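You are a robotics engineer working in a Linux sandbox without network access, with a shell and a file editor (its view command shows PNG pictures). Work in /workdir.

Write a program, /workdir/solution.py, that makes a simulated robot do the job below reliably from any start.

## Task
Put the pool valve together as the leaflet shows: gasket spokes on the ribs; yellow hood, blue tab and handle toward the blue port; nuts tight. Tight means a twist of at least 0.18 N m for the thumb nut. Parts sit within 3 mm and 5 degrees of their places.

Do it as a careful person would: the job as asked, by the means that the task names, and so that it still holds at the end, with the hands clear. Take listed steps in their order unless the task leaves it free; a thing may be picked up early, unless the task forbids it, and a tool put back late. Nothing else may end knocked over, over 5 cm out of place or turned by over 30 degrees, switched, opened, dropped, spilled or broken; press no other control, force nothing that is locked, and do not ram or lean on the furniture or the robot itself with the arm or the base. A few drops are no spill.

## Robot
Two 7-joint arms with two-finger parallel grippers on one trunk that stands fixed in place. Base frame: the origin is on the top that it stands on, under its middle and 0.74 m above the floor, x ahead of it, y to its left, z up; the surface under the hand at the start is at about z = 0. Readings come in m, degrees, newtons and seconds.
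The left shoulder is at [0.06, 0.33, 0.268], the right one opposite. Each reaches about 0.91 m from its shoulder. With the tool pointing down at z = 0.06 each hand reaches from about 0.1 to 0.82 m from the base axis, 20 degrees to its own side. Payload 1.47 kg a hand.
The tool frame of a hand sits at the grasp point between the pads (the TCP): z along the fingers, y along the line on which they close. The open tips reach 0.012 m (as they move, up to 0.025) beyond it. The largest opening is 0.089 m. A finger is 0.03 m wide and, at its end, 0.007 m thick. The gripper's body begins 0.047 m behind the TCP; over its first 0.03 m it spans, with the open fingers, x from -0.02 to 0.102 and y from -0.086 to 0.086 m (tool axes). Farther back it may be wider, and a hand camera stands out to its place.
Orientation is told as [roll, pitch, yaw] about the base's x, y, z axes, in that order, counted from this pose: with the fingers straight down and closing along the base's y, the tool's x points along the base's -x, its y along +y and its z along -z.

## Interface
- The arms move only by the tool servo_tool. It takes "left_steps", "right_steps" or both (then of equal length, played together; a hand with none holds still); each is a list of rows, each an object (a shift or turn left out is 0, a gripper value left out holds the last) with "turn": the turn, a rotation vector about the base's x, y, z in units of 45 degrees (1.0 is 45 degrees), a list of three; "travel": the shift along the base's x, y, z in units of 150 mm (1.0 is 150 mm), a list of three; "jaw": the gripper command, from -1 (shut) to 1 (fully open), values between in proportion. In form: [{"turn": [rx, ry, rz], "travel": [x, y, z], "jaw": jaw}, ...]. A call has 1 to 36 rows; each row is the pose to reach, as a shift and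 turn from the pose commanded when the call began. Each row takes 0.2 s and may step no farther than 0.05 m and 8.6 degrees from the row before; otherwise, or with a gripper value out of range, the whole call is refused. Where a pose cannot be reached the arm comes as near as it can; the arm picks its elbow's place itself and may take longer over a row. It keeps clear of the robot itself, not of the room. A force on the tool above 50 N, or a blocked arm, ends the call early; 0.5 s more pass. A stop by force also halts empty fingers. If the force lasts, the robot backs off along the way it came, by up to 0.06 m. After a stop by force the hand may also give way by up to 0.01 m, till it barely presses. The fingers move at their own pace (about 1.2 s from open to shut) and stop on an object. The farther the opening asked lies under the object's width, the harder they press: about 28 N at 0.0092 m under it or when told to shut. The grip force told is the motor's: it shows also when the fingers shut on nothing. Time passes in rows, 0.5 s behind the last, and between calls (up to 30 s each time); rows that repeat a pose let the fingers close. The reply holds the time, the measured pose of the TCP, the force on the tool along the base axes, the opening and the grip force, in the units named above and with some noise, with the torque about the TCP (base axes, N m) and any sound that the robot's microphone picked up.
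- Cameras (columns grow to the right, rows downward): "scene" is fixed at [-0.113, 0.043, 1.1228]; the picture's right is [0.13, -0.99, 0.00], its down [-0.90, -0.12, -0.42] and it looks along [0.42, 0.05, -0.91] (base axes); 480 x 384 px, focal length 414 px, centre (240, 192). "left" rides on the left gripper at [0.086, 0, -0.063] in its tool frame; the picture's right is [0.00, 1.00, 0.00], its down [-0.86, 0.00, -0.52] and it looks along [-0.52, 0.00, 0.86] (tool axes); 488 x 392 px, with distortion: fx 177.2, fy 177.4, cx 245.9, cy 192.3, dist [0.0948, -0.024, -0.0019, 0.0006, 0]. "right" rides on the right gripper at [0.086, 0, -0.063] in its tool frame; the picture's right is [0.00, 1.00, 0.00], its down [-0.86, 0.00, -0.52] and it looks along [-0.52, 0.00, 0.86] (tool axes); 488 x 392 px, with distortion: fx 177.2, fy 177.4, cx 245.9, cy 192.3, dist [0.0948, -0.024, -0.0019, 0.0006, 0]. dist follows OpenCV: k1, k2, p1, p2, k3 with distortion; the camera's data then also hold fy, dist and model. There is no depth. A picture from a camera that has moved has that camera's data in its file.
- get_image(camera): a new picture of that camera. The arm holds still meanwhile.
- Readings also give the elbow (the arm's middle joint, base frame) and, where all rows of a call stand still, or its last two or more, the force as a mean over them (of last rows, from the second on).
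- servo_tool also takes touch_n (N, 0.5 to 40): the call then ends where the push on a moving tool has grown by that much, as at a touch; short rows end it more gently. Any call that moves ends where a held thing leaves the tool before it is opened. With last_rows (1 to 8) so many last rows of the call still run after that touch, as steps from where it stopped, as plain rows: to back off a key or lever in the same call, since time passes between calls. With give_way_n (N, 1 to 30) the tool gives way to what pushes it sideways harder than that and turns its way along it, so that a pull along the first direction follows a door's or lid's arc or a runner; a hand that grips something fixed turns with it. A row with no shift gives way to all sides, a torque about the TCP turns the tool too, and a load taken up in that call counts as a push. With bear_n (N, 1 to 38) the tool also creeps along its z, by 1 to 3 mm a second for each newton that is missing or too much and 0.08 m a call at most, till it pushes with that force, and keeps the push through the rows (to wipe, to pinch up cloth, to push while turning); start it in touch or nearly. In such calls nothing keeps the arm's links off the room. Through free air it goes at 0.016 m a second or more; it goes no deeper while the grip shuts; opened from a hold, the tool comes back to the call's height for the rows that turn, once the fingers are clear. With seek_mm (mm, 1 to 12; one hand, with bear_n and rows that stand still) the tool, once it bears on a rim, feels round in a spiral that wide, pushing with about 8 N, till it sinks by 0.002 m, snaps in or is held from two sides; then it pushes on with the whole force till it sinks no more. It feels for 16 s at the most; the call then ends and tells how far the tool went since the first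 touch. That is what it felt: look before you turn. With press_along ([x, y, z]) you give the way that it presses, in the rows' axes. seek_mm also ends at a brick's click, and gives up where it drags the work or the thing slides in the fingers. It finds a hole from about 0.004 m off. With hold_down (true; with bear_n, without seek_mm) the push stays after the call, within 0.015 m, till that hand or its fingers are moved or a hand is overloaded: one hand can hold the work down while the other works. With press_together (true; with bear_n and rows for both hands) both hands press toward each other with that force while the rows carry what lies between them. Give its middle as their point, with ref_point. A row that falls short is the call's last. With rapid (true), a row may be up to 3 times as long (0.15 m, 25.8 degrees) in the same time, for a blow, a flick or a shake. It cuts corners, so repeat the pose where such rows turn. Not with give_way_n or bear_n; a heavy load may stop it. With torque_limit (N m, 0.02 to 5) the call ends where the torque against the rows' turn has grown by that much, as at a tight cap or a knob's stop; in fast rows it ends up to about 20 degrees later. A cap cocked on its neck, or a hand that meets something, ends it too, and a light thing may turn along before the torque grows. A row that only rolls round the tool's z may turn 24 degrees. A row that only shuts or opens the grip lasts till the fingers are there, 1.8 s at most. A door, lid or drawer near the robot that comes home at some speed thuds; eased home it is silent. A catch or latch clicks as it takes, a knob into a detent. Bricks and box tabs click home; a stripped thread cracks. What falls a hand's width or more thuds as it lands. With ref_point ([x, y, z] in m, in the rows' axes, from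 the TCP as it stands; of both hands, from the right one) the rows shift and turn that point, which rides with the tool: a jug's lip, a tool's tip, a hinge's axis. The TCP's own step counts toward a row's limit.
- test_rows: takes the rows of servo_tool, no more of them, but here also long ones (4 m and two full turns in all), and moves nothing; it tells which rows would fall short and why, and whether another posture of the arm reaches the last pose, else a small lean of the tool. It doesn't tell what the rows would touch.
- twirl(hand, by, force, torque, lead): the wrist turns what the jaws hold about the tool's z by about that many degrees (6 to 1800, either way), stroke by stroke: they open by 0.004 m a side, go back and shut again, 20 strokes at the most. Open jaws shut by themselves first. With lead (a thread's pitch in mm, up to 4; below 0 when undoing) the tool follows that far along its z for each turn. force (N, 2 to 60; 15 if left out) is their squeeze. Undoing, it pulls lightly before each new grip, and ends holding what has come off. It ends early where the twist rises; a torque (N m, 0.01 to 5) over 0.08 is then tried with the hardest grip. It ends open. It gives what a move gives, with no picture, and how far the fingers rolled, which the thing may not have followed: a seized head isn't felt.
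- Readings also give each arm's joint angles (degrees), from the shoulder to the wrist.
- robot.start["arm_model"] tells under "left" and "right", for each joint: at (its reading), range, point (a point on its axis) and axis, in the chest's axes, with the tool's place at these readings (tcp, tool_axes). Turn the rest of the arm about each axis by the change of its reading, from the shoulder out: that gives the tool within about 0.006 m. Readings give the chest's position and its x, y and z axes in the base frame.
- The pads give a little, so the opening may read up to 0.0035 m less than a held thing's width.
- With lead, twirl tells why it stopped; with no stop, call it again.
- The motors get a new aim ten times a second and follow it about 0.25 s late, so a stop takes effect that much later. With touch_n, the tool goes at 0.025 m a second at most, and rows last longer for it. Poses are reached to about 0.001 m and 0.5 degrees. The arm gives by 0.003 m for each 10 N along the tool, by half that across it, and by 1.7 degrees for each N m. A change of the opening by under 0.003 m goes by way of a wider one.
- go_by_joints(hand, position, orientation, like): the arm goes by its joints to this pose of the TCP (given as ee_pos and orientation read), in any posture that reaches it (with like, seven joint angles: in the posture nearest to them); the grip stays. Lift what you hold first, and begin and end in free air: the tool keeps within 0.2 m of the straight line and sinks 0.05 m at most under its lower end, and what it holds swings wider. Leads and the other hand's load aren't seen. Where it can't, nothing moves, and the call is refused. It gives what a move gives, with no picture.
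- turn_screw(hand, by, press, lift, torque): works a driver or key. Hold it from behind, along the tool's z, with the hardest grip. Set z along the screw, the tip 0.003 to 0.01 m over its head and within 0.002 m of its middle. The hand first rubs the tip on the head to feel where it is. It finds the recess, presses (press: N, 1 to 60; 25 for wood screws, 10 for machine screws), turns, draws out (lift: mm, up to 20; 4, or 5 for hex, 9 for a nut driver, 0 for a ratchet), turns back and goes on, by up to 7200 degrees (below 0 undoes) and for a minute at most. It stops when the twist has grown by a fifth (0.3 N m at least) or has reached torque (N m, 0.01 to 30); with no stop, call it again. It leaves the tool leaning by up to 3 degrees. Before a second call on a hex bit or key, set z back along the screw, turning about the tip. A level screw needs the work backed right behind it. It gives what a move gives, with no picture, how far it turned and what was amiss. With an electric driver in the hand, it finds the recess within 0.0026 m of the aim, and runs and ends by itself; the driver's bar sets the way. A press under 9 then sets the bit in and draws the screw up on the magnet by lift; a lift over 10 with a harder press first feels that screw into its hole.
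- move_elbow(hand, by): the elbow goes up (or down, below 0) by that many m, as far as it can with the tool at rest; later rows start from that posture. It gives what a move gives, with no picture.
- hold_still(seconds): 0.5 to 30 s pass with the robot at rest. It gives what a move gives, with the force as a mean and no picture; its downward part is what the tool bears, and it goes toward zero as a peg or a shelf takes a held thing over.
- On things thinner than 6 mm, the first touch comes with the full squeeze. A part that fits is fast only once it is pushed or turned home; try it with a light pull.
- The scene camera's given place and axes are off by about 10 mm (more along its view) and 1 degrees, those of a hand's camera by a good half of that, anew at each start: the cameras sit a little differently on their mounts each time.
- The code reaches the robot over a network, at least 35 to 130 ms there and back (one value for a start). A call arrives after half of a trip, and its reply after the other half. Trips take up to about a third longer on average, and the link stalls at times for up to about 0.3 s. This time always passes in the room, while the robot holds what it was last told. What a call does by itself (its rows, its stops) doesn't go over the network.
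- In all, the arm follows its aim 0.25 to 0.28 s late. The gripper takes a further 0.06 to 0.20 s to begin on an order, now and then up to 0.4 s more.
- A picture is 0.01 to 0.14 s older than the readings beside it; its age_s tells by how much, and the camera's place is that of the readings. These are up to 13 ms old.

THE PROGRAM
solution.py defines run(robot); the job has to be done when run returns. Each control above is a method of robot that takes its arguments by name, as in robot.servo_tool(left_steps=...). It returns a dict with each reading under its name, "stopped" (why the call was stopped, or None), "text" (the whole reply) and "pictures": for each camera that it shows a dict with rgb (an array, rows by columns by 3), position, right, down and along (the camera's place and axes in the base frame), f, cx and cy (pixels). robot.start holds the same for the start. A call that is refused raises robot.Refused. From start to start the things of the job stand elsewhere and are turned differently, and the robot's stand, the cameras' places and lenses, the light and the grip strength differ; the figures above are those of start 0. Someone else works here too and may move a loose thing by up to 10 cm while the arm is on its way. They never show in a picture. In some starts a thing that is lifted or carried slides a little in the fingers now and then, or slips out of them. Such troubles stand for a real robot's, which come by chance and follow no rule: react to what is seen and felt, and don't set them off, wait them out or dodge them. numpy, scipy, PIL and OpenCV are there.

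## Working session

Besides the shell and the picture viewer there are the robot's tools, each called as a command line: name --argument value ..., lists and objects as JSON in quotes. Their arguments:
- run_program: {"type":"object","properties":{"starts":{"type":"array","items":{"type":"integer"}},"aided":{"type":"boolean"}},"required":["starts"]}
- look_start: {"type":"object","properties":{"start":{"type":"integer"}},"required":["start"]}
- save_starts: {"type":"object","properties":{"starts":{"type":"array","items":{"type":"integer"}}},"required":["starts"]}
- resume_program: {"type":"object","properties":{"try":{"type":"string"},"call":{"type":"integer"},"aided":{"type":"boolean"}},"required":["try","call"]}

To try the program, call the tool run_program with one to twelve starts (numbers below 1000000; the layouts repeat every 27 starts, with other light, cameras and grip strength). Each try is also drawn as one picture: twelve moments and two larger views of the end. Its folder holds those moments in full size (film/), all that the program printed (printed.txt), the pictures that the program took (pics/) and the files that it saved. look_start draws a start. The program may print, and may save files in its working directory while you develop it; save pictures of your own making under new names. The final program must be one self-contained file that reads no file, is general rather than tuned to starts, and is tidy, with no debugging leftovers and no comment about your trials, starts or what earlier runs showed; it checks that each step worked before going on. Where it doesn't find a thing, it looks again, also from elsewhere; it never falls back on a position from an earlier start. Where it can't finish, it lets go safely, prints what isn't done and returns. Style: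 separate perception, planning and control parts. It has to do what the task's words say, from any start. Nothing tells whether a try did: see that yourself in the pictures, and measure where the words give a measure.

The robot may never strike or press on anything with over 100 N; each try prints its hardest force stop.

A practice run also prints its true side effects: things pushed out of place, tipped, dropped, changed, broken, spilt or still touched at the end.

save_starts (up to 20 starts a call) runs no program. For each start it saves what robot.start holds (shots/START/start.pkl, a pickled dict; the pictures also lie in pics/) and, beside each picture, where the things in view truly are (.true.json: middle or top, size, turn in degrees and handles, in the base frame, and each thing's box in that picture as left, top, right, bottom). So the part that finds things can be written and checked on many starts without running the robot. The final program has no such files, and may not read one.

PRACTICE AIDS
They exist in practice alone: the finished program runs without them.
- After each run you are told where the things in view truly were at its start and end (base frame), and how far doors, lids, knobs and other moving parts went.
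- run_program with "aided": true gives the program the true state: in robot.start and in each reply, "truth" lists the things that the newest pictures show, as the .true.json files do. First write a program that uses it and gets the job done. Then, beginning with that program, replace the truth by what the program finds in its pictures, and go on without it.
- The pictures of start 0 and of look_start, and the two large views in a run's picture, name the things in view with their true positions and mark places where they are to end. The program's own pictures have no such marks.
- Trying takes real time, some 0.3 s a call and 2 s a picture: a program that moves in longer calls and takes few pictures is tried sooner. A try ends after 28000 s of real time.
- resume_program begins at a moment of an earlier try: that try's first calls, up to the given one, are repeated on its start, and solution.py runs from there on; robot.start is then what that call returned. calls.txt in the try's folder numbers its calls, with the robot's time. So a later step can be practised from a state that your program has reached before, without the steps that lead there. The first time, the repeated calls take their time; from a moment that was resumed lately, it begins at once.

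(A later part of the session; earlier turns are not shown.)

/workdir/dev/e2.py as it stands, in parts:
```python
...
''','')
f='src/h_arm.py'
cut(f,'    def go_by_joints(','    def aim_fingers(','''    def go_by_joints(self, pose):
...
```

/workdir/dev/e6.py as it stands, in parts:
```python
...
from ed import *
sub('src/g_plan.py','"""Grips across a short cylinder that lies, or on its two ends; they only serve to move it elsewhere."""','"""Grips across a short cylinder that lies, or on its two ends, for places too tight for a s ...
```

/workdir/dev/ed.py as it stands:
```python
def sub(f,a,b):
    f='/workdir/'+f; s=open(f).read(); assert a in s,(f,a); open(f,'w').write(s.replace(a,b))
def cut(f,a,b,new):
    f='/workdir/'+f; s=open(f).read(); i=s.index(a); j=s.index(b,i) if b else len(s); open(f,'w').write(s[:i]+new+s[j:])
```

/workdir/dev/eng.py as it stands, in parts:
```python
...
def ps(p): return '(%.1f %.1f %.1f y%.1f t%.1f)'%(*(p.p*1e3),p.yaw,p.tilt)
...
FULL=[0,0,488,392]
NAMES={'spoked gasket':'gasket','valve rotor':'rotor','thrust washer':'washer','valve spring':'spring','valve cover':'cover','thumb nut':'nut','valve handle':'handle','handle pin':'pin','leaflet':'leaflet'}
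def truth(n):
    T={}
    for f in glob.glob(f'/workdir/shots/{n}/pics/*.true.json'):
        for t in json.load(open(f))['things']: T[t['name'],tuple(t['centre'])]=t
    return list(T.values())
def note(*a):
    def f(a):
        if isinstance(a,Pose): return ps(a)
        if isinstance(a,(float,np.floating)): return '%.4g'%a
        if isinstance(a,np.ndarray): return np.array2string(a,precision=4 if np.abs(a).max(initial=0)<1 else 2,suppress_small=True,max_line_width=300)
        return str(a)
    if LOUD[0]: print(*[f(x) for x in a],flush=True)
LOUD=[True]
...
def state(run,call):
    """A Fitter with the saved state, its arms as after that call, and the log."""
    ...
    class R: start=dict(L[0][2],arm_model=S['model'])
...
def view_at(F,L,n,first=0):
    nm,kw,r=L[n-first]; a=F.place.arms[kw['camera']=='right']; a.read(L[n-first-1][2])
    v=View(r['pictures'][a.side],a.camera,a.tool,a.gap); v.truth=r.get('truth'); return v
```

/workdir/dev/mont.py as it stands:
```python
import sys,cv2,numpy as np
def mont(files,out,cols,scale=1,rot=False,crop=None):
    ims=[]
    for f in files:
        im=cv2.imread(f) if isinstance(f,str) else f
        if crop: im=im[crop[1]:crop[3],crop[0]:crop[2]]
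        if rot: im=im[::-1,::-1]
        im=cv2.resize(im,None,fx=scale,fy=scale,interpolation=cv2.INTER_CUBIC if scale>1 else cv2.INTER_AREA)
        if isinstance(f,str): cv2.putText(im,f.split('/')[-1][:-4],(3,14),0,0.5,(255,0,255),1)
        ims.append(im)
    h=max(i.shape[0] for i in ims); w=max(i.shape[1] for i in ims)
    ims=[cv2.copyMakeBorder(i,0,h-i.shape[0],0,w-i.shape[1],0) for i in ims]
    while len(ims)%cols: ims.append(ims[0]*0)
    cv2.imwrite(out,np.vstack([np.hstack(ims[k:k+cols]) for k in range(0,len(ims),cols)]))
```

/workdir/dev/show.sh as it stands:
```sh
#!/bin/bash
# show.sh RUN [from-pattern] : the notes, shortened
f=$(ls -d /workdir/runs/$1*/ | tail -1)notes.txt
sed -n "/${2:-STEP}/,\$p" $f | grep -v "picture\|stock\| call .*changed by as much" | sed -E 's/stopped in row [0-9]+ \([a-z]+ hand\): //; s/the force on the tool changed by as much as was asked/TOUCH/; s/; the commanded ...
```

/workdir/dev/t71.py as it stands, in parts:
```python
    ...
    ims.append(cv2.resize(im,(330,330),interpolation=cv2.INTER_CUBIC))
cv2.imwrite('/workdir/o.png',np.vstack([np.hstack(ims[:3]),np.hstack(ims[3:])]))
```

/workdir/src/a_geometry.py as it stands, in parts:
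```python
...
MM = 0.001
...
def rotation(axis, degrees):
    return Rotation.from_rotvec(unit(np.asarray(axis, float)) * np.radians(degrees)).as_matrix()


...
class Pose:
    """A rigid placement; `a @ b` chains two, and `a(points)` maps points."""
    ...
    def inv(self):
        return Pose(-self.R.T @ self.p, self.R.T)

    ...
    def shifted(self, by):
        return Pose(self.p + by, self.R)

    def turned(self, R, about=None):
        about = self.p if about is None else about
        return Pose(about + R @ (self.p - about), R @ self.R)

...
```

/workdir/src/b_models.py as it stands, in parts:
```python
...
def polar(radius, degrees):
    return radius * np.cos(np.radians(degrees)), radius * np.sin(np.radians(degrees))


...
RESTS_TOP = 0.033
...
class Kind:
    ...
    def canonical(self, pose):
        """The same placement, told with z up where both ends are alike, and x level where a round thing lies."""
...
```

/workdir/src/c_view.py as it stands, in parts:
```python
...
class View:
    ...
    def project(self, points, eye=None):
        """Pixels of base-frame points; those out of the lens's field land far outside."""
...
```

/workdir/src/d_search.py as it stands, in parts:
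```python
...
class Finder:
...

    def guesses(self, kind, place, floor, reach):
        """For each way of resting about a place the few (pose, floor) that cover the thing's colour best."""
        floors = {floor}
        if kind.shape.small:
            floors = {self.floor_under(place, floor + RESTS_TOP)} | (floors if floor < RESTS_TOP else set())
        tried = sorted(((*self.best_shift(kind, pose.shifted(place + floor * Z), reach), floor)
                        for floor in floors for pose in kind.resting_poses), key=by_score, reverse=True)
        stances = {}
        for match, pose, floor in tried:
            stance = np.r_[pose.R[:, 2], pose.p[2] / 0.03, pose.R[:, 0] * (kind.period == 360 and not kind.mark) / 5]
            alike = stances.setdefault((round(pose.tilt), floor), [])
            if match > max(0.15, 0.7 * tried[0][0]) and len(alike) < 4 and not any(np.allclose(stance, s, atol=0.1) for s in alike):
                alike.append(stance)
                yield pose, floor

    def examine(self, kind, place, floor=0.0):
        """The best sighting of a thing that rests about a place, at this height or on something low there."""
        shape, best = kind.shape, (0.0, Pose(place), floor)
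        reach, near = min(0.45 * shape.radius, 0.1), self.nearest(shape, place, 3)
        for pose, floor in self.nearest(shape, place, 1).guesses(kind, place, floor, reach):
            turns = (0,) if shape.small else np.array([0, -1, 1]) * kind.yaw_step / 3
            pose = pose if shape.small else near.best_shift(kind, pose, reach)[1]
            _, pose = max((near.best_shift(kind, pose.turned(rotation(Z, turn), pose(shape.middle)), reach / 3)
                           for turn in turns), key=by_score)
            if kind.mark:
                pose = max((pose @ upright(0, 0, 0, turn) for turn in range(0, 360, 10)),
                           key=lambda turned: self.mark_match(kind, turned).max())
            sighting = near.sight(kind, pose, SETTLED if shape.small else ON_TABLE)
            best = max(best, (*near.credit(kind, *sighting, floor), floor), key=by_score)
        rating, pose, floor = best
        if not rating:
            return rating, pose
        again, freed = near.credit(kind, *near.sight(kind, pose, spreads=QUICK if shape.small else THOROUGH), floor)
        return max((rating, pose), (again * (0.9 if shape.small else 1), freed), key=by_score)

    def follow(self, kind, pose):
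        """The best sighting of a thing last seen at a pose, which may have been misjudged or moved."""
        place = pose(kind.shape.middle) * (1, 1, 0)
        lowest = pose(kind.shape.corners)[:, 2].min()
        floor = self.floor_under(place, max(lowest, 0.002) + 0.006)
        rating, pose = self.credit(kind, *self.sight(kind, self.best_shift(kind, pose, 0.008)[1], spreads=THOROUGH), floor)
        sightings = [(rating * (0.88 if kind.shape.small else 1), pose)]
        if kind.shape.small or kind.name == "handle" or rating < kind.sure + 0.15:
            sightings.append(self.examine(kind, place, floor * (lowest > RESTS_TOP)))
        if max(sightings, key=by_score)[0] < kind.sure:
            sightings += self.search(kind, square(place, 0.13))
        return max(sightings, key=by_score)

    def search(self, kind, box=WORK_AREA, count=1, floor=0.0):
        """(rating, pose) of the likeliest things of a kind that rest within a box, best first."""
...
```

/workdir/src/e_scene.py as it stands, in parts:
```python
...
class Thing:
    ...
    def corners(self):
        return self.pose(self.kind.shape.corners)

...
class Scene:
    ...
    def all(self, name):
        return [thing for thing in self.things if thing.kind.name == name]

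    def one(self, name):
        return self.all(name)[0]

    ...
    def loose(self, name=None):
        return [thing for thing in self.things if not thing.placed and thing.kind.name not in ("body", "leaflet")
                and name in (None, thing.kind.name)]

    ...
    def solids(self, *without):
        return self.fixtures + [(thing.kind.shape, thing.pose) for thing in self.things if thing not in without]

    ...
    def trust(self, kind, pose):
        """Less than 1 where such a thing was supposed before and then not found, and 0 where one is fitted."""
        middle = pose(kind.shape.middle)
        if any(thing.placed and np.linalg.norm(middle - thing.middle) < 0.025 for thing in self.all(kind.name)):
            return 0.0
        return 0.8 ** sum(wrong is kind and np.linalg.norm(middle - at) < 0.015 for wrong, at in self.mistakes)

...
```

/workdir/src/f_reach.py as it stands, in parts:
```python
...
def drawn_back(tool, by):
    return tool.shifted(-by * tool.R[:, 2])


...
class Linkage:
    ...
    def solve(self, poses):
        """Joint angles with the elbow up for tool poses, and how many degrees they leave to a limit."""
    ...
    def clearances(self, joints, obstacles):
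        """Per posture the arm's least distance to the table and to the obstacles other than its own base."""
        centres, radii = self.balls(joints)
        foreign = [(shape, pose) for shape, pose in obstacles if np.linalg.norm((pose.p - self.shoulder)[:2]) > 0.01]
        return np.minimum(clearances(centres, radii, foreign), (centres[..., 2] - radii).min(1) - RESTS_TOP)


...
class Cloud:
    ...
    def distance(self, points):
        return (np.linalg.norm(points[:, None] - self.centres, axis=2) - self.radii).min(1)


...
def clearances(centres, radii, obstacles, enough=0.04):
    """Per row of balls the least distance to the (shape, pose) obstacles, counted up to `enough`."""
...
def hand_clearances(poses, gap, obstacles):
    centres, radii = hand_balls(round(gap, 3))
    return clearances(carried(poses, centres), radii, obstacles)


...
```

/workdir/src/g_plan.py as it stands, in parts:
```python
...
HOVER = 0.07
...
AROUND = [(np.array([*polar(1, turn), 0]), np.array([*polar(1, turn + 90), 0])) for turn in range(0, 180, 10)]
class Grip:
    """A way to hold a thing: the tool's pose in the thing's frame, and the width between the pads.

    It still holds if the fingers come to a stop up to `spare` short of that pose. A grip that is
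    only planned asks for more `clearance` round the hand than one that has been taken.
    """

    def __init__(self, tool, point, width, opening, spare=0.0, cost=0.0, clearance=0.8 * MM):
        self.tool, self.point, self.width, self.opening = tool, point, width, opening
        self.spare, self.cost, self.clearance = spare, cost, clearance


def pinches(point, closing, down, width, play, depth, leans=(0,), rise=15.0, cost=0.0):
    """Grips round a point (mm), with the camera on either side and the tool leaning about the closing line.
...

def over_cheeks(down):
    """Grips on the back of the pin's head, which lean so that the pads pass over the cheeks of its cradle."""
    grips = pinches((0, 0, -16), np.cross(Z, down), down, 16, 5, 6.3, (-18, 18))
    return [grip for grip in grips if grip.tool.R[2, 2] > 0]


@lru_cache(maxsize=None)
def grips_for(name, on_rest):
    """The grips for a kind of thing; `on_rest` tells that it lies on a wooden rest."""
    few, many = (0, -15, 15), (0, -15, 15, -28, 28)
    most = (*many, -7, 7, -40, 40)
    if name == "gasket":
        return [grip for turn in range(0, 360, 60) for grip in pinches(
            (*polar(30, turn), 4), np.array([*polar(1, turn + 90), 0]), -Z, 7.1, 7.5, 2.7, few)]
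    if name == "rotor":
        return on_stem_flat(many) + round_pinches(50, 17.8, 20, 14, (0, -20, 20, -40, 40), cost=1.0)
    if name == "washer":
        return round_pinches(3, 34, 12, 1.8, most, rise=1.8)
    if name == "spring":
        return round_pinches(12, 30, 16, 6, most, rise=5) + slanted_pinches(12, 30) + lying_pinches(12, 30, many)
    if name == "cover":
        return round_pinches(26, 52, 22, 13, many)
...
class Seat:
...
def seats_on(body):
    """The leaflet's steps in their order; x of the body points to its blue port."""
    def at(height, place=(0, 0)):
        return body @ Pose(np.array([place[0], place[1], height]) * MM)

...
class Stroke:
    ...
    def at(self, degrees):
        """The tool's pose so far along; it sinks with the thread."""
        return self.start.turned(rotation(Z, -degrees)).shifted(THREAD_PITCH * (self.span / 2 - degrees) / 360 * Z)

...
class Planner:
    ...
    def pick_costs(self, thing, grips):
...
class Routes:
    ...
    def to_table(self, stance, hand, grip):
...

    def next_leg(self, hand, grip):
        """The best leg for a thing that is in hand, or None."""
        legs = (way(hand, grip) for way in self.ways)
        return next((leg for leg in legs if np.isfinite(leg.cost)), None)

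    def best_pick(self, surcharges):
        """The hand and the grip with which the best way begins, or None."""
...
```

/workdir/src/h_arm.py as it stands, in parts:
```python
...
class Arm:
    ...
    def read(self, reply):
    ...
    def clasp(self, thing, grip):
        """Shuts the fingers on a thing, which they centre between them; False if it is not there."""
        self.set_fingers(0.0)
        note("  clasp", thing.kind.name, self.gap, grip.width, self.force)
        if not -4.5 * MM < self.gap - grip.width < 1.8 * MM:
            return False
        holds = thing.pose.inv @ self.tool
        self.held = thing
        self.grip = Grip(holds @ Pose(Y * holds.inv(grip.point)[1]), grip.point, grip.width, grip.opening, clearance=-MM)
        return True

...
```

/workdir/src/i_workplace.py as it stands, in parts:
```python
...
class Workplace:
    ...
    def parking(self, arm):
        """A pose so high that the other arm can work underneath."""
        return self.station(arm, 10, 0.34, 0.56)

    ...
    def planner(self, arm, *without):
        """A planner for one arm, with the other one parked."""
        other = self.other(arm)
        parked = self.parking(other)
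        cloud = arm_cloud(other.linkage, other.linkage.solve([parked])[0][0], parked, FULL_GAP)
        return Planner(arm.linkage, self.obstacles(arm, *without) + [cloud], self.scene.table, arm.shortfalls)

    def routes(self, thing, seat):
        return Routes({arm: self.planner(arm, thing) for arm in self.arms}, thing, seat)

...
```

```bash
cd /workdir && cat dev/t9.py | head -50; cat dev/t64.py | head -40; sed -n 1,220p src/a_geometry.py | grep -n "^def \|^class \|    def "
```

```text
from eng import *
import sys
LOUD[0]=False
def fake(n):
    S=pickle.load(open(f'/workdir/shots/{n}/start.pkl','rb'))
    class R: start=S
    F=Fitter(R); sc=F.scene; T=all_truth(n)
    B=json.load(open('/workdir/dev/bodies.json')).get(str(n))
    if not B: return None
    sc.things.append(Thing(KINDS['body'],upright(B[0],B[1],0,-90)))
    wood=np.zeros(table_grid(WORK_AREA,MAP_STEP).shape[:2],bool); G=table_grid(WORK_AREA,MAP_STEP)
    for t in T:
        k=NAMES.get(t['name']); c=np.array(t['centre'])
        if not k:
            loc=(G-c)@rotation(Z,t['yaw']); wood|=(abs(loc[...,0])<t['size'][0]/2)&(abs(loc[...,1])<t['size'][1]/2); continue
        Rm=rotation(Z,t['yaw'])
        if k=='rotor': Rm=rotation((1,n%3-1,0),t['tilt'])@Rm
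        if k=='handle': Rm=Rm@(ON_SIDE if n%2 else ON_SIDE.T) if t['tilt']>60 else Rm@rotation(Y,-t['tilt'])
        if k=='pin': Rm=Rm@ON_SIDE
        if k=='leaflet': Rm=Rm
        sc.things.append(Thing(KINDS[k],Pose(c-Rm@KINDS[k].shape.middle,Rm)))
    tb=sc.table=Table.__new__(Table); lo,hi=B[1]-0.66,B[1]+0.66; tb.span=(max(lo,-0.84),min(hi,0.84))
    tb.sides=ConvexHull([(0,tb.span[0]),(0,tb.span[1]),(0.74,tb.span[0]),(0.74,tb.span[1])]).equations
    tb.rest_distances=tb.clutter_distances=distance_map(wood)
    sc.fence_in(); return F
if __name__=='__main__':
  for n in [int(a) for a in sys.argv[1:]] or range(27):
    F=fake(n)
    if not F: print(n,'no body'); continue
    sc=F.scene; out=[]; t0=time.time()
    for seat in seats_on(sc.one('body').pose):
        L=sc.loose(seat.kind.name)
        if not L: out.append(seat.kind.name[:3]+':?'); continue
        th=min(L,key=lambda t:np.linalg.norm(t.middle-seat.pose.p)); t1=time.time()
        rid=sc.riders(th)
        r=F.place.routes(th,seat); p=r.best_pick({a:0 for a in F.arms})
        if p is None: s='NONE'
        else:
            leg=r.next_leg(*p); tool=th.pose@p[1].tool
            s='%s%s%.0f/%.1f'%(p[0].side[0],'' if leg.seat else 'H' if leg.taken else 'T',180-tool.tilt,leg.cost)
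        out.append('%s:%s%s%s'%(seat.kind.name[:3],s,'+rider' if rid else '','(%.0fs)'%(time.time()-t1) if time.time()-t1>2 else ''))
        th.pose=seat.pose; th.placed=True
    print(n,' '.join(out),flush=True)
from t9 import *
LOUD[0]=True
F,L=state('026_start46',int(sys.argv[1])); sc=F.scene; W=F.place
for a in F.arms: a.tool=W.parking(a)
seats=seats_on(sc.one('body').pose); nut=sc.loose('nut')[-1]; print([ps(t.pose) for t in sc.loose('nut')])
for xy in ((0.176,0.077),(0.168,0.074),(0.12,0.0),(0.2,0.24)):
  for yaw in (106,60,20,160):
    nut.pose=nut.kind.canonical(resting(NUT,rotation(Z,yaw)@ON_SIDE).shifted((*xy,0)))
    t=time.time(); r=W.routes(nut,seats[8]); p=r.best_pick({a:0 for a in F.arms})
    print(xy,yaw,p and (lambda l:(l.cost,ps(l.goal)))(r.next_leg(*p)),'%.1fs'%(time.time()-t))
22:def unit(v):
26:def rotation(axis, degrees):
30:def turn_between(a, b):
35:def angle_between(a, b):
39:def wrap(degrees, period=360.0):
43:class Pose:
46:    def __init__(self, p=(0, 0, 0), R=np.eye(3)):
49:    def __matmul__(self, other):
52:    def __call__(self, points):
56:    def inv(self):
60:    def yaw(self):
64:    def tilt(self):
67:    def apart(self, other):
71:    def shifted(self, by):
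74:    def turned(self, R, about=None):
78:    def nudged(self, step):
83:def upright(x, y, z=0.0, yaw=0.0):
87:class Solid:
90:    def __init__(self, corners, colour, lines=None, barrel=None):
97:    def creases(self, hull):
109:def block(x, y, z, colour, yaw=0.0):
113:def prism(outline, z, colour):
117:def barrel(radius, z, colour, at=(0, 0, 0), axis=Z):
122:    def ring(count):
135:class Shape:
138:    def __init__(self, *solids):
150:    def distance(self, points):
159:    def cast(self, eye, rays, shrink=0.0):
176:    def is_crease(self, points, tangents):
184:    def edges(self):
190:    def inner(self):
195:    def outline(self, eye):
205:def barrel_sides(ends, radii, axis, eye):
```

```bash
cd /workdir && cat > dev/t74.py <<'E'
"""Share of fallen things on the valve that can be taken: RUN CALL name floor count"""
from eng import *
LOUD[0]=False
run,call,name,floor,count=sys.argv[1],int(sys.argv[2]),sys.argv[3],float(sys.argv[4]),int(sys.argv[5])
F,L=state(run,call); sc=F.scene; W=F.place; rng=np.random.default_rng(1)
for a in F.arms: a.tool=W.parking(a)
seats=seats_on(sc.one('body').pose); th=sc.loose(name)[-1]; kind=th.kind; c=sc.one('body').pose.p*(1,1,0)
seat=[s for s in seats if s.kind is kind and not any(t.placed and np.linalg.norm(t.pose.p-s.pose.p)<0.01 for t in sc.all(name))][0]
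rests=[p for p in kind.resting_poses if abs(p(kind.shape.corners)[:,2].min())<0.001]
tilts=sorted({round(p.tilt) for p in rests}); res={}; t0=time.time()
n=0
while n<count:
    tl=tilts[n%len(tilts)]; p=[p for p in rests if round(p.tilt)==tl][0]
    r=rng.uniform(0.025,0.082 if floor>0.09 else 0.05); p=p.turned(rotation(Z,rng.uniform(0,360)),np.zeros(3)).shifted(c+(*polar(r,rng.uniform(0,360)),floor+0.0004))
    pts=p(kind.shape.corners); free=min(s.distance(at.inv(np.vstack([pts[pts[:,2]>floor+0.002],p(kind.shape.inner)]))).min() for s,at in sc.solids(th))
    if free<0 : continue
    n+=1; th.pose=kind.canonical(p)
    rt=W.routes(th,seat); pick=rt.best_pick({a:0 for a in F.arms})
    res.setdefault(tl,[]).append(bool(pick))
    if not pick and len(sys.argv)>6: print('none',ps(th.pose),np.round((th.middle-c)*1e3),'r%.0f'%(r*1e3),'picks',[int(np.isfinite(pl.pick_costs(th,rt.grips)).sum()) for pl in rt.planners.values()],flush=True)
print(name,{k:'%d/%d'%(sum(v),len(v)) for k,v in res.items()},'%.0fs'%(time.time()-t0))
E
cd dev; export OPENBLAS_NUM_THREADS=1; (python3 t74.py 028_start78 485 nut 0.093 48 v > /tmp/a.txt &  python3 t74.py 028_start68 509 pin 0.093 30 v > /tmp/b.txt; wait); cat /tmp/a.txt /tmp/b.txt
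```

```text
none (332.1 143.0 99.2 y-76.2 t50.0) [-14.  41. 105.] r44 picks [0, 0]
none (315.0 76.3 106.0 y2.6 t90.0) [-25. -32. 106.] r41 picks [0, 0]
none (349.4 137.9 110.4 y180.0 t180.0) [  9.  38. 102.] r39 picks [0, 0]
none (306.5 125.8 106.0 y161.4 t90.0) [-31.  34. 106.] r46 picks [0, 0]
none (302.1 80.2 110.4 y180.0 t180.0) [-38. -20. 102.] r43 picks [0, 0]
none (331.4 153.2 99.2 y-77.4 t50.0) [-15.  52. 105.] r54 picks [0, 0]
none (375.8 79.4 99.2 y142.4 t50.0) [ 40. -15. 105.] r43 picks [0, 0]
none (306.7 131.0 110.4 y180.0 t180.0) [-33.  31. 102.] r46 picks [0, 0]
none (302.9 71.1 110.4 y180.0 t180.0) [-37. -29. 102.] r47 picks [0, 0]
none (332.9 65.6 106.0 y35.2 t90.0) [ -2. -41. 106.] r41 picks [0, 0]
nut {0: '12/12', 50: '9/12', 90: '9/12', 180: '8/12'} 136s
none (267.2 171.2 101.4 y147.3 t90.0) [-69. -22. 101.] r72 picks [0, 0]
none (333.3 243.1 101.4 y-76.2 t90.0) [-14.  41. 101.] r44 picks [0, 0]
none (332.4 162.6 101.4 y94.4 t90.0) [  0. -37. 101.] r37 picks [0, 0]
none (380.0 187.1 101.4 y174.7 t90.0) [ 41.  -5. 101.] r41 picks [0, 0]
none (270.6 178.2 101.4 y-99.1 t90.0) [-77. -20. 101.] r80 picks [0, 0]
none (296.1 167.6 101.4 y41.7 t90.0) [-39. -38. 101.] r54 picks [0, 0]
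none (272.6 218.4 101.4 y-44.4 t90.0) [-73.  13. 101.] r74 picks [0, 0]
none (306.7 144.7 101.4 y-41.2 t90.0) [-39. -61. 101.] r72 picks [0, 0]
none (357.1 238.6 101.4 y-83.3 t90.0) [  9.  38. 101.] r39 picks [0, 0]
none (370.2 142.7 101.4 y22.6 t90.0) [ 33. -64. 101.] r72 picks [0, 0]
none (373.4 125.4 101.4 y-132.4 t90.0) [ 28. -69. 101.] r74 picks [0, 0]
none (338.1 146.2 101.4 y-57.7 t90.0) [ -9. -58. 101.] r58 picks [0, 0]
none (306.7 226.3 101.4 y161.4 t90.0) [-31.  34. 101.] r46 picks [0, 0]
none (368.3 123.3 101.4 y-81.1 t90.0) [ 21. -78. 101.] r80 picks [0, 0]
none (368.0 240.8 101.4 y76.6 t90.0) [ 36.  39. 101.] r53 picks [0, 0]
none (313.1 270.3 101.4 y144.6 t90.0) [-22.  77. 101.] r80 picks [0, 0]
none (327.0 132.5 101.4 y44.8 t90.0) [ -8. -73. 101.] r73 picks [0, 0]
none (407.1 182.3 101.4 y140.4 t90.0) [ 72. -12. 101.] r73 picks [0, 0]
none (287.3 189.0 101.4 y-110.3 t90.0) [-60.  -8. 101.] r61 picks [0, 0]
none (375.0 178.2 101.4 y142.4 t90.0) [ 40. -15. 101.] r43 picks [0, 0]
none (386.8 197.0 101.4 y-178.6 t90.0) [ 46.   5. 101.] r47 picks [0, 0]
pin {90: '9/30'} 4s
```

```bash
cd /workdir && cat > dev/t75.py <<'E'
from eng import *
F,L=state('028_start80',570); sc=F.scene; W=F.place
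for a in F.arms: a.tool=W.parking(a)
seats=seats_on(sc.one('body').pose); th=sc.loose('pin')[0]; print(ps(th.pose),th.pose.R[:,2],sc.one('body').pose.p,[(t.kind.name,ps(t.pose)) for t in sc.all('leaflet')+sc.loose()],sc.table.span)
r=W.routes(th,seats[10])
for a,pl in r.planners.items():
    for g,c in zip(r.grips,pl.pick_costs(th,r.grips)):
        tool=th.pose@g.tool
        if tool.tilt>110:
            j,room=a.linkage.solve([tool,drawn_back(tool,HOVER)])
            print(a.side,ps(tool),c,'free',[np.round(hand_clearances([tool],g.opening,[o])[0],3) for o in pl.obstacles if hand_clearances([tool],g.opening,[o])[0]<0.04],'arm',a.linkage.clearances(j,pl.obstacles),j[0].round(),room,[w(a,g).cost for w in r.ways])
E
cd dev; OPENBLAS_NUM_THREADS=1 python3 t75.py
```

```text
(340.6 -336.4 18.4 y116.6 t89.4) [0.89 0.45 0.01] [ 0.34  0.1  -0.  ] [('leaflet', '(681.1 100.4 0.2 y-90.1 t0.1)'), ('pin', '(340.6 -336.4 18.4 y116.6 t89.4)')] (np.float64(-0.5559999999999997), np.float64(0.7520000000000014))
left (319.2 -347.1 40.4 y-153.4 t161.4) inf free [] arm [ 0.01 -0.  ] [ 77.  70.  -8.  39. -11.  75. -76.] [-1. -1.] [np.float64(1.9534007613900715), inf, np.float64(0.4562339090116854)]
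left (319.2 -347.1 40.4 y26.6 t161.4) inf free [] arm [ 0.01 -0.  ] [ 77.  72.  -7.  36. -12.  76. 104.] [-1. -1.] [np.float64(1.924654136413968), inf, np.float64(1.2212999661911226)]
right (319.2 -347.1 40.4 y-153.4 t161.4) inf free [] arm [0.04 0.04] [ 13. -22. -15. 181.  39.   5. 113.] [-1. -1.] [np.float64(1.4135604336001486), inf, np.float64(0.45001502282177247)]
right (319.2 -347.1 40.4 y26.6 t161.4) inf free [] arm [0.04 0.04] [ 13. -22. -15. 181.  39.   5. -67.] [-1. -1.] [np.float64(1.4029892799242796), inf, np.float64(0.5751901405358082)]
```

```bash
cd /workdir && cat > dev/t76.py <<'E'
from eng import *
ims=[]
for run,call in (('028_start68',509),('028_start62',None),('028_start77',None),('028_start76',None)):
    N=open(f'/workdir/runs/{run}/notes.txt').read(); i=N.index('STEP 10'); call=int(re.search(r'after call (\d+)',N[i:])[1])
    F,L=state(run,call); ns=[int(x) for x in re.findall(r'picture (\d+)',N[i:])[:2]]
    for n in ns:
        v=view_at(F,L,n); T=v.truth['things'] if isinstance(v.truth,dict) else v.truth
        t=[t for t in T if t['name']=='handle pin'][0]; h=[q for q in T if np.linalg.norm(np.subtract(q['centre'],t['centre']))<0.03 and q is not t]
        if n==ns[0]: print(t['centre'],t['yaw'],[(q['name'],q['centre'],q['size'],q['yaw']) for q in h])
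        c=v.project(np.array([t['centre']]))[0].astype(int); r=48
        P=np.pad(v.image,((100,100),(100,100),(0,0)))
        ims.append(cv2.resize(P[c[1]+100-r:c[1]+100+r,c[0]+100-r:c[0]+100+r][::-1,::-1,::-1].astype(np.uint8),(380,380),interpolation=cv2.INTER_CUBIC))
cv2.imwrite('/workdir/o.png',np.vstack([np.hstack(ims[::2]),np.hstack(ims[1::2])]))
E
cd dev; OPENBLAS_NUM_THREADS=1 python3 t76.py
```

```text
[0.38, -0.11, 0.018] -103.0 [('pin holder', [0.38, -0.11, 0.009], [0.05, 0.06, 0.018], -103.0)]
[0.485, -0.252, 0.018] -69.0 [('pin holder', [0.485, -0.252, 0.009], [0.05, 0.06, 0.018], -69.0)]
[0.395, -0.401, 0.018] -107.0 [('pin holder', [0.395, -0.401, 0.009], [0.05, 0.06, 0.018], -107.0)]
[0.453, -0.319, 0.018] -66.0 [('pin holder', [0.453, -0.319, 0.009], [0.05, 0.06, 0.018], -66.0)]
```

View /workdir/o.png

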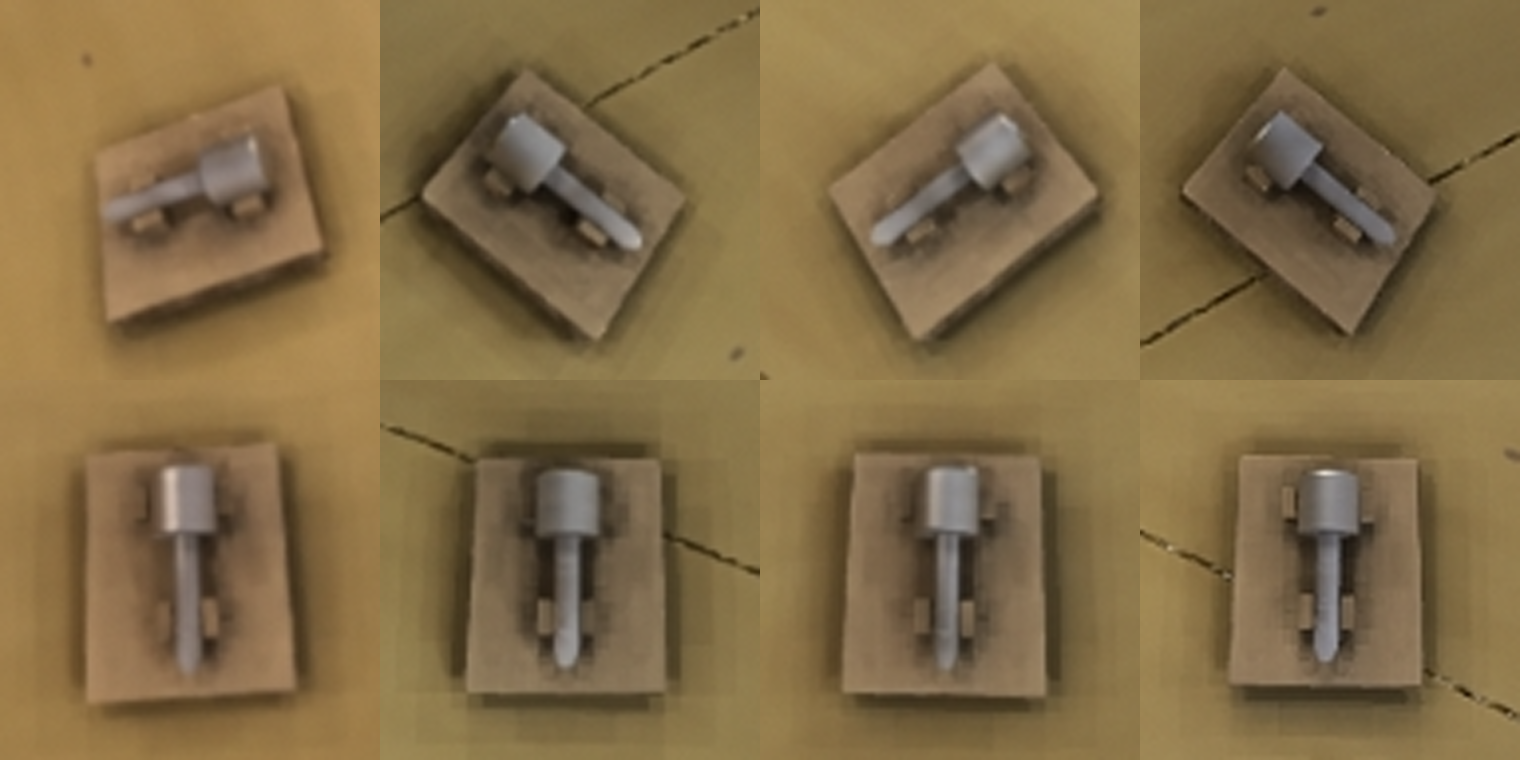

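```bash
cd /workdir && for r in 66 67 68 79 62 63 72 76 77; do echo "== $r"; W=135 dev/show.sh 028_start$r "STEP" "travel\|settled\|before\|loose\|regard\|stroke\|insert\|trimmed\|gripped\|wrench\|torque\|choose\|find" | awk -v r=$r '{if ((r!=68 || $1<800)) print}' | grep -B3 "SETBACK" | grep -v "^--" | grep -v "STEP\|INSPECT.* 1 |\| call " | head -14; done
```

```text
== 66
 216.1 track spring 0.7792 (138.9 202.6 -1.4 y2.9 t1.5) 2 | err [0.1 1.3 -1.4] true y43 t0
 224.6 at grip [-0.0223 0.8703 -0.063 ] 
 226.1 clasp spring 0.0003 0.03 [-0.05 -0.2 0.04] 
 229.4 SETBACK the fingers missed the spring 
 241.5 track spring 0.7286 (200.7 167.1 -1.4 y0.7 t1.5) 2 | err [-0.4 -0.1 -1.4] true y45 t0
 255.8 track spring 0.711 (200.4 166.7 -1.3 y-0.1 t0.5) 4 | err [-0.6 -0.4 -1.3] true y45 t0
 265.9 at grip [0.67 -0.48 12.74] TOUCH 
 268.6 SETBACK the fingers missed the spring 
== 67
 169.1 track washer 0.8579 (534.9 66.9 -1.1 y-1.1 t0.8) 2 | err [-0.1 -0.1 -1.1] true y176 t0
 176.5 at grip [-0.0719 -0.1319 0.7553] 
 178.0 clasp washer 0.0002 0.034 [0.04 -0.12 0.12] 
 181.4 SETBACK the fingers missed the washer 
== 68
 173.2 track washer 0.9283 (214.6 266.9 -0.4 y0.9 t0.8) 1 | err [0.6 -0. -0.4] true y-146 t0
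 178.3 at grip [-0.71 -0.69 13.83] TOUCH 
 181.1 SETBACK the fingers missed the washer 
 437.1 track nut 0.7646 (190.5 -182.3 -0.1 y14.5 t0.3) 2 | err [-0.4 -0.2 -0.6] true y-35 t0
 444.6 at grip [-0.2812 0.8535 -0.2389] 
 445.9 clasp nut 0 0.0252 [0.19 -0.28 -0.02] 
 449.3 SETBACK the fingers missed the nut 
== 79
 253.9 at grip [0.4882 0.1235 -0.4356] 
 255.8 clasp cover 0.0511 0.052 [-0.05 0.2 0.2 ] 
 261.3 final cover (344.2 -52.1 176.7 y-90.9 t13.0) | err [0. 0.3 5.8] true y-97 t22
 261.3 SETBACK the cover is not held as planned 
 296.3 final cover (340.3 -49.4 180.9 y-89.9 t0.3) | err [0.3 -0.4 -0.8] true y-90 t0
 301.0 final cover (333.3 -43.2 153.4 y-90.8 t15.6) | err [-2.6 1.3 -2.5] true y-87 t19
 342.5 SETBACK the cover did not go in 
== 62
== 63
 113.2 at grip [-0.2034 -0.4436 0.2166] 
 114.3 clasp gasket 0.0068 0.0071 [-0.17 0.49 0.17] 
 118.4 SETBACK the gasket slipped out of the fingers 
 731.8 track nut 0.7978 (266.6 -420.4 -0.2 y1.5 t0.3) 2 | err [-0.4 0.6 -0.7] true y153 t0
 741.1 at grip [-0.1273 0.2546 0.1318] 
 742.7 clasp nut 0.0003 0.0252 [0.04 -0.1 -0.02] 
 745.8 SETBACK the fingers missed the nut 
== 72
== 76
 139.8 track rotor 0.874 (464.8 515.9 20.3 y161.1 t20.5) 2 | err [0.4 -0.1 -0.1] true y161 t21
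 146.0 at grip [0.1742 0.3961 -0.7065] 
 147.5 clasp rotor 0.0079 0.0076 [-0.1 0.15 -0.05] 
 149.1 SETBACK the rotor slipped out of the fingers 
 454.6 track nut 0.7535 (194.6 -230.3 -0.2 y-13.8 t0.4) 2 | err [0.6 -0.3 -0.7] true y12 t0
 461.8 at grip [0.4094 -0.6493 0.9495] 
 463.3 clasp nut 0.0242 0.0252 [-0.11 0.28 0.15] 
 464.9 SETBACK the nut slipped out of the fingers 
== 77
 527.4 at grip [-0.8386 0.2161 0.1489] 
 528.5 clasp nut 0.0258 0.0252 [0. -0.07 0.03] 
 533.6 SETBACK the nut slipped out of the fingers 
```

```bash
cd /workdir && cp -r src /tmp/src_028 && cat > /tmp/e1.py <<'E'
import sys; sys.path.append('/workdir/dev')
from ed import *
g='src/g_plan.py'
sub(g,'''    only planned asks for more `clearance` round the hand than one that has been taken.
    """

    def __init__(self, tool, point, width, opening, spare=0.0, cost=0.0, clearance=0.8 * MM):
        self.tool, self.point, self.width, self.opening = tool, point, width, opening
        self.spare, self.cost, self.clearance = spare, cost, clearance
''','''    only planned asks for more `clearance` round the hand than one that has been taken.
    In a `makeshift` one the thing may turn, so it only serves to carry it to a better place.
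    """

    def __init__(self, tool, point, width, opening, spare=0.0, cost=0.0, clearance=0.8 * MM, makeshift=False):
        self.tool, self.point, self.width, self.opening = tool, point, width, opening
        self.spare, self.cost, self.clearance, self.makeshift = spare, cost, clearance, makeshift
''')
cut(g,'def over_cheeks(down):','@lru_cache','''def over_cheeks(down):
    """Grips on either end of the pin's head, which lean so that the pads pass over the cheeks of its cradle."""
    return [grip for end, way in ((-16, 1), (0.4, -1)) for grip in pinches((0, 0, end), np.cross(Z, down), down, 16, 5, 6.3, (-18, 18))
            if way * grip.tool.R[2, 2] > 0]


def makeshift_grips(thing):
    """Grips from above in every direction, for a small thing that lies where its proper grips have no room."""
    inner, middle, grips = (thing.pose(thing.kind.shape.inner) - thing.middle) / MM, thing.middle / MM, []
    depth = min(middle[2] - thing.corners[:, 2].min() / MM - 2, 7)
    for (out, closing), aside in product(AROUND, (0, -10, 10, -20, 20)):
        between = inner[np.abs(inner @ out - aside) < 15]
        if abs(aside) * MM < thing.kind.shape.radius - 2 * MM and len(between) and np.ptp(between @ out) > 11:
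            low, high = (between @ closing).min() - 1, (between @ closing).max() + 1
            grips += pinches(middle + aside * out + (low + high) / 2 * closing, closing, -Z, high - low, 7, depth,
                             (0,) if aside else (0, -20, 20), depth, (high - low + abs(aside)) / 20)
    return [Grip(thing.pose.inv @ grip.tool, thing.pose.inv(grip.point), grip.width, 0.004 * np.ceil(grip.opening / 0.004),
                 grip.spare, grip.cost, makeshift=True) for grip in grips]


''')
cut(g,'    def next_leg(self, hand, grip):','\0','''    def to_table_unturned(self, hand, grip):
        return self.to_table(self.thing.pose.R, hand, grip)

    def next_leg(self, hand, grip):
        """The best leg for a thing that is in hand, or None."""
        legs = (way(hand, grip) for way in ([] if grip.makeshift else self.ways) + [self.to_table_unturned])
        return next((leg for leg in legs if np.isfinite(leg.cost)), None)

    def best_pick(self, surcharges):
        """The hand and the grip with which the best way begins, or None."""
        pick = self.best_among(self.grips, self.ways, surcharges)
        if pick is None and self.thing.kind.shape.small:
            return self.best_among(makeshift_grips(self.thing), [self.to_table_unturned], surcharges)
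        return pick

    def best_among(self, grips, ways, surcharges):
        picks = sorted(((cost + surcharges[hand], hand, grip) for hand, planner in self.planners.items()
                        for cost, grip in zip(planner.pick_costs(self.thing, grips), grips) if np.isfinite(cost)), key=by_score)
        for way in ways:
            least, best = np.inf, None
            for cost, hand, grip in picks[:80]:
                if cost + 0.3 < least and (best is None or way != self.to_other_hand or cost < picks[0][0] + 0.7):
                    total = cost + way(hand, grip).cost
                    if total < least:
                        least, best = total, (hand, grip)
            if best:
                note("choose", self.thing.kind.name, self.thing.pose, getattr(way, "__name__", "table"), least, best[0].side, self.thing.pose @ best[1].tool)
                return best
        return None
''') if False else None
s=open(g).read(); i=s.index('    def next_leg(self, hand, grip):')
open(g,'w').write(s[:i]+'''    def to_table_unturned(self, hand, grip):
        return self.to_table(self.thing.pose.R, hand, grip)

    def next_leg(self, hand, grip):
        """The best leg for a thing that is in hand, or None."""
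        legs = (way(hand, grip) for way in ([] if grip.makeshift else self.ways) + [self.to_table_unturned])
        return next((leg for leg in legs if np.isfinite(leg.cost)), None)

    def best_pick(self, surcharges):
        """The hand and the grip with which the best way begins, or None."""
        pick = self.best_among(self.grips, self.ways, surcharges)
        if pick is None and self.thing.kind.shape.small:
            return self.best_among(makeshift_grips(self.thing), [self.to_table_unturned], surcharges)
        return pick

    def best_among(self, grips, ways, surcharges):
        picks = sorted(((cost + surcharges[hand], hand, grip) for hand, planner in self.planners.items()
                        for cost, grip in zip(planner.pick_costs(self.thing, grips), grips) if np.isfinite(cost)), key=by_score)
        for way in ways:
            least, best = np.inf, None
            for cost, hand, grip in picks[:80]:
                if cost + 0.3 < least and (best is None or way != self.to_other_hand or cost < picks[0][0] + 0.7):
                    total = cost + way(hand, grip).cost
                    if total < least:
                        least, best = total, (hand, grip)
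            if best:
                note("choose", self.thing.kind.name, self.thing.pose, getattr(way, "__name__", "table"), least, best[0].side, self.thing.pose @ best[1].tool)
                return best
        return None
''')
h='src/h_arm.py'
sub(h,'''        if not -4.5 * MM < self.gap - grip.width < 1.8 * MM:
            return False
        holds = thing.pose.inv @ self.tool
        self.held = thing
        self.grip = Grip(holds @ Pose(Y * holds.inv(grip.point)[1]), grip.point, grip.width, grip.opening, clearance=-MM)
''','''        width = max(self.gap, 7 * MM) if grip.makeshift else grip.width
        if not -4.5 * MM < self.gap - width < 1.8 * MM:
            return False
        holds = thing.pose.inv @ self.tool
        self.held = thing
        self.grip = Grip(holds @ Pose(Y * holds.inv(grip.point)[1]), grip.point, width, grip.opening,
                         clearance=-MM, makeshift=grip.makeshift)
''')
E
python3 /tmp/e1.py; sed -n 1,20p src/a_geometry.py; sed -n 135,194p src/a_geometry.py
```

```text
import re
from contextlib import suppress
from functools import cached_property, lru_cache, partial
from operator import itemgetter

import cv2
import numpy as np
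from scipy.linalg import block_diag
from scipy.ndimage import maximum_filter
from scipy.spatial import ConvexHull
from scipy.spatial.transform import Rotation, Slerp

# ======================================================================================
# Geometry: poses and solids
# ======================================================================================

MM = 0.001
X, Y, Z = np.eye(3)
by_score = itemgetter(0)

class Shape:
    """Solids added and cut away in order, with the edges that a camera can see on them."""

    def __init__(self, *solids):
        self.solids = solids
        self.planes = np.vstack([s.planes for s in solids]).astype(np.float32)
        sizes = [len(s.planes) for s in solids]
        self.firsts = np.cumsum([0] + sizes[:-1])
        self.filled = np.array([s.colour is not None for s in solids])
        self.inward = np.repeat(np.where(self.filled, 1, -1), sizes).astype(np.float32)
        self.corners = np.vstack([s.corners for s in solids if s.colour])
        self.middle = (self.corners.min(0) + self.corners.max(0)) / 2
        self.radius = np.linalg.norm(self.corners - self.middle, axis=1).max()
        self.small = self.radius < 0.03

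    def distance(self, points):
        """A lower bound of the distance to the surface, negative inside."""
        heights = self.planes[:, :3] @ np.asarray(points, np.float32).T + self.planes[:, 3:]
        result = np.full(len(points), np.inf)
        for first, solid in zip(self.firsts, self.solids):
            d = heights[first:first + len(solid.planes)].max(0)
            result = np.minimum(result, d) if solid.colour else np.maximum(result, -d)
        return result

    def cast(self, eye, rays, shrink=0.0):
        """Per ray the multiple of it at which it first meets the shape, and the solid met."""
        height = (self.planes[:, :3] @ eye + self.planes[:, 3] + shrink * self.inward).astype(np.float32)
        slope = np.asarray(rays, np.float32) @ self.planes[:, :3].T
        slope[slope == 0] = 1e-12
        cross = -height / slope
        enter = np.maximum.reduceat(np.where(slope < 0, cross, -1e9), self.firsts, axis=1)
        leave = np.minimum.reduceat(np.where(slope > 0, cross, 1e9), self.firsts, axis=1)
        probe = np.where(self.filled, enter, leave) + 1e-5
        owner = np.full(probe.shape, -1)
        for k in range(len(self.solids)):
            within = (enter[:, k, None] < probe) & (probe < leave[:, k, None])
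            owner[within] = k if self.filled[k] else -1
        probe[(owner < 0) | (probe < 0)] = np.inf
        rows, first = np.arange(len(probe)), probe.argmin(1)
        return probe[rows, first], np.where(np.isfinite(probe[rows, first]), owner[rows, first], -1)

    def is_crease(self, points, tangents):
        side = unit(np.cross(tangents, (0.31, 0.53, 0.79)))
        a = np.linspace(0, 2 * np.pi, 24, endpoint=False)[:, None, None]
        around = points + 0.9 * MM * (np.cos(a) * side + np.sin(a) * np.cross(tangents, side))
        filled = (self.distance(around.reshape(-1, 3)) < 0).reshape(24, -1).mean(0)
        return (filled > 0.04) & (filled < 0.41) | (filled > 0.66) & (filled < 0.88)

    @cached_property
    def edges(self):
        points, tangents = (np.vstack(v) for v in zip(*[l for s in self.solids for l in s.lines]))
        keep = self.is_crease(points, tangents)
        return points[keep], tangents[keep]

    @cached_property
    def inner(self):
        """Some points spread through the material."""
        points = np.random.default_rng(0).uniform(self.corners.min(0), self.corners.max(0), (3000, 3))
        return points[self.distance(points) < 0][:150]
```

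```bash
cd /workdir && cat > /tmp/e2.py <<'E'
import sys; sys.path.append('/workdir/dev')
from ed import *
sub('src/a_geometry.py','from operator import itemgetter','from itertools import product\nfrom operator import itemgetter')
g='src/g_plan.py'
sub(g,'''    inner, middle, grips = (thing.pose(thing.kind.shape.inner) - thing.middle) / MM, thing.middle / MM, []
''','''    shape, middle, grips = thing.kind.shape, thing.middle / MM, []
    points = thing.pose(np.vstack([shape.inner, shape.corners])) / MM - middle
''')
sub(g,'''        between = inner[np.abs(inner @ out - aside) < 15]
        if abs(aside) * MM < thing.kind.shape.radius - 2 * MM and len(between) and np.ptp(between @ out) > 11:
            low, high = (between @ closing).min() - 1, (between @ closing).max() + 1
''','''        between = points[np.abs(points @ out - aside) < 15]
        if abs(aside) + 2 < shape.radius / MM and len(between) and np.ptp(between @ out) > 11:
            low, high = (between @ closing).min(), (between @ closing).max()
''')
d='src/d_search.py'
sub(d,'''    def guesses(self, kind, place, floor, reach):
        """For each way of resting about a place the few (pose, floor) that cover the thing's colour best."""''',
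'''    def guesses(self, kind, place, floor, reach, count):
        """For each way of resting about a place so many (pose, floor) that cover the thing's colour best."""''')
sub(d,'len(alike) < 4 and','len(alike) < count and')
sub(d,'def examine(self, kind, place, floor=0.0):','def examine(self, kind, place, floor=0.0, tries=4):')
sub(d,'guesses(kind, place, floor, reach):','guesses(kind, place, floor, reach, tries):')
sub(d,'self.examine(kind, place, floor * (lowest > RESTS_TOP)))','self.examine(kind, place, floor * (lowest > RESTS_TOP), 15 if kind.name == "nut" else 4))')
e='src/e_scene.py'
sub(e,'''and 0 where one is fitted."""''','''and 0 where one is fitted or cannot be."""''')
sub(e,'''        if any(thing.placed and np.linalg.norm(middle - thing.middle) < 0.025 for thing in self.all(kind.name)):
            return 0.0
''','''        fitted = any(thing.placed and np.linalg.norm(middle - thing.middle) < 0.025 for thing in self.all(kind.name))
        if fitted or any(np.linalg.norm((middle - at.p)[:2]) < 0.09 for _, at in self.fixtures):
            return 0.0
''')
E
python3 /tmp/e2.py; cd dev; export OPENBLAS_NUM_THREADS=1; (python3 t74.py 028_start78 485 nut 0.093 48 v > /tmp/a.txt &  (python3 t74.py 028_start68 509 pin 0.093 40 v > /tmp/b.txt; python3 t75.py | cut -c1-250 | sed 's/np.float64//g' >> /tmp/b.txt); wait); cat /tmp/a.txt /tmp/b.txt
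```

```text
nut {0: '12/12', 50: '12/12', 90: '12/12', 180: '12/12'} 143s
pin {90: '40/40'} 21s
(340.6 -336.4 18.4 y116.6 t89.4) [0.89 0.45 0.01] [ 0.34  0.1  -0.  ] [('leaflet', '(681.1 100.4 0.2 y-90.1 t0.1)'), ('pin', '(340.6 -336.4 18.4 y116.6 t89.4)')] ((-0.5559999999999997), (0.7520000000000014))
left (319.2 -347.1 40.4 y-153.4 t161.4) inf free [] arm [ 0.01 -0.  ] [ 77.  70.  -8.  39. -11.  75. -76.] [-1. -1.] [(1.9534007613900715), inf, (0.4562339090116854)]
left (319.2 -347.1 40.4 y26.6 t161.4) inf free [] arm [ 0.01 -0.  ] [ 77.  72.  -7.  36. -12.  76. 104.] [-1. -1.] [(1.924654136413968), inf, (1.2212999661911226)]
left (347.7 -332.8 40.7 y-153.4 t162.6) inf free [] arm [0.04 0.04] [ 60.  73.   3.  33.  15.  75. -96.] [35.98 -1.  ] [(inf), inf, (1.0520290302858832)]
left (347.7 -332.8 40.7 y26.6 t162.6) inf free [] arm [0.04 0.04] [60. 73.  3. 33. 15. 75. 84.] [35.92 -1.  ] [(inf), inf, (0.48558300104180985)]
right (319.2 -347.1 40.4 y-153.4 t161.4) inf free [] arm [0.04 0.04] [ 13. -22. -15. 181.  39.   5. 113.] [-1. -1.] [(1.4135604336001486), inf, (0.45001502282177247)]
right (319.2 -347.1 40.4 y26.6 t161.4) inf free [] arm [0.04 0.04] [ 13. -22. -15. 181.  39.   5. -67.] [-1. -1.] [(1.4029892799242796), inf, (0.5751901405358082)]
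right (347.7 -332.8 40.7 y-153.4 t162.6) 8.262833044260201 free [] arm [0.04 0.04] [  3.  -1.   0. 152. -10.  45. 165.] [10.42 11.64] [(inf), inf, (0.5865421972929104)]
right (347.7 -332.8 40.7 y26.6 t162.6) 7.643611951809953 free [] arm [0.04 0.04] [  3.  -1.   0. 152. -10.  45. -15.] [29.21 35.86] [(inf), inf, (0.45001578941926224)]
```

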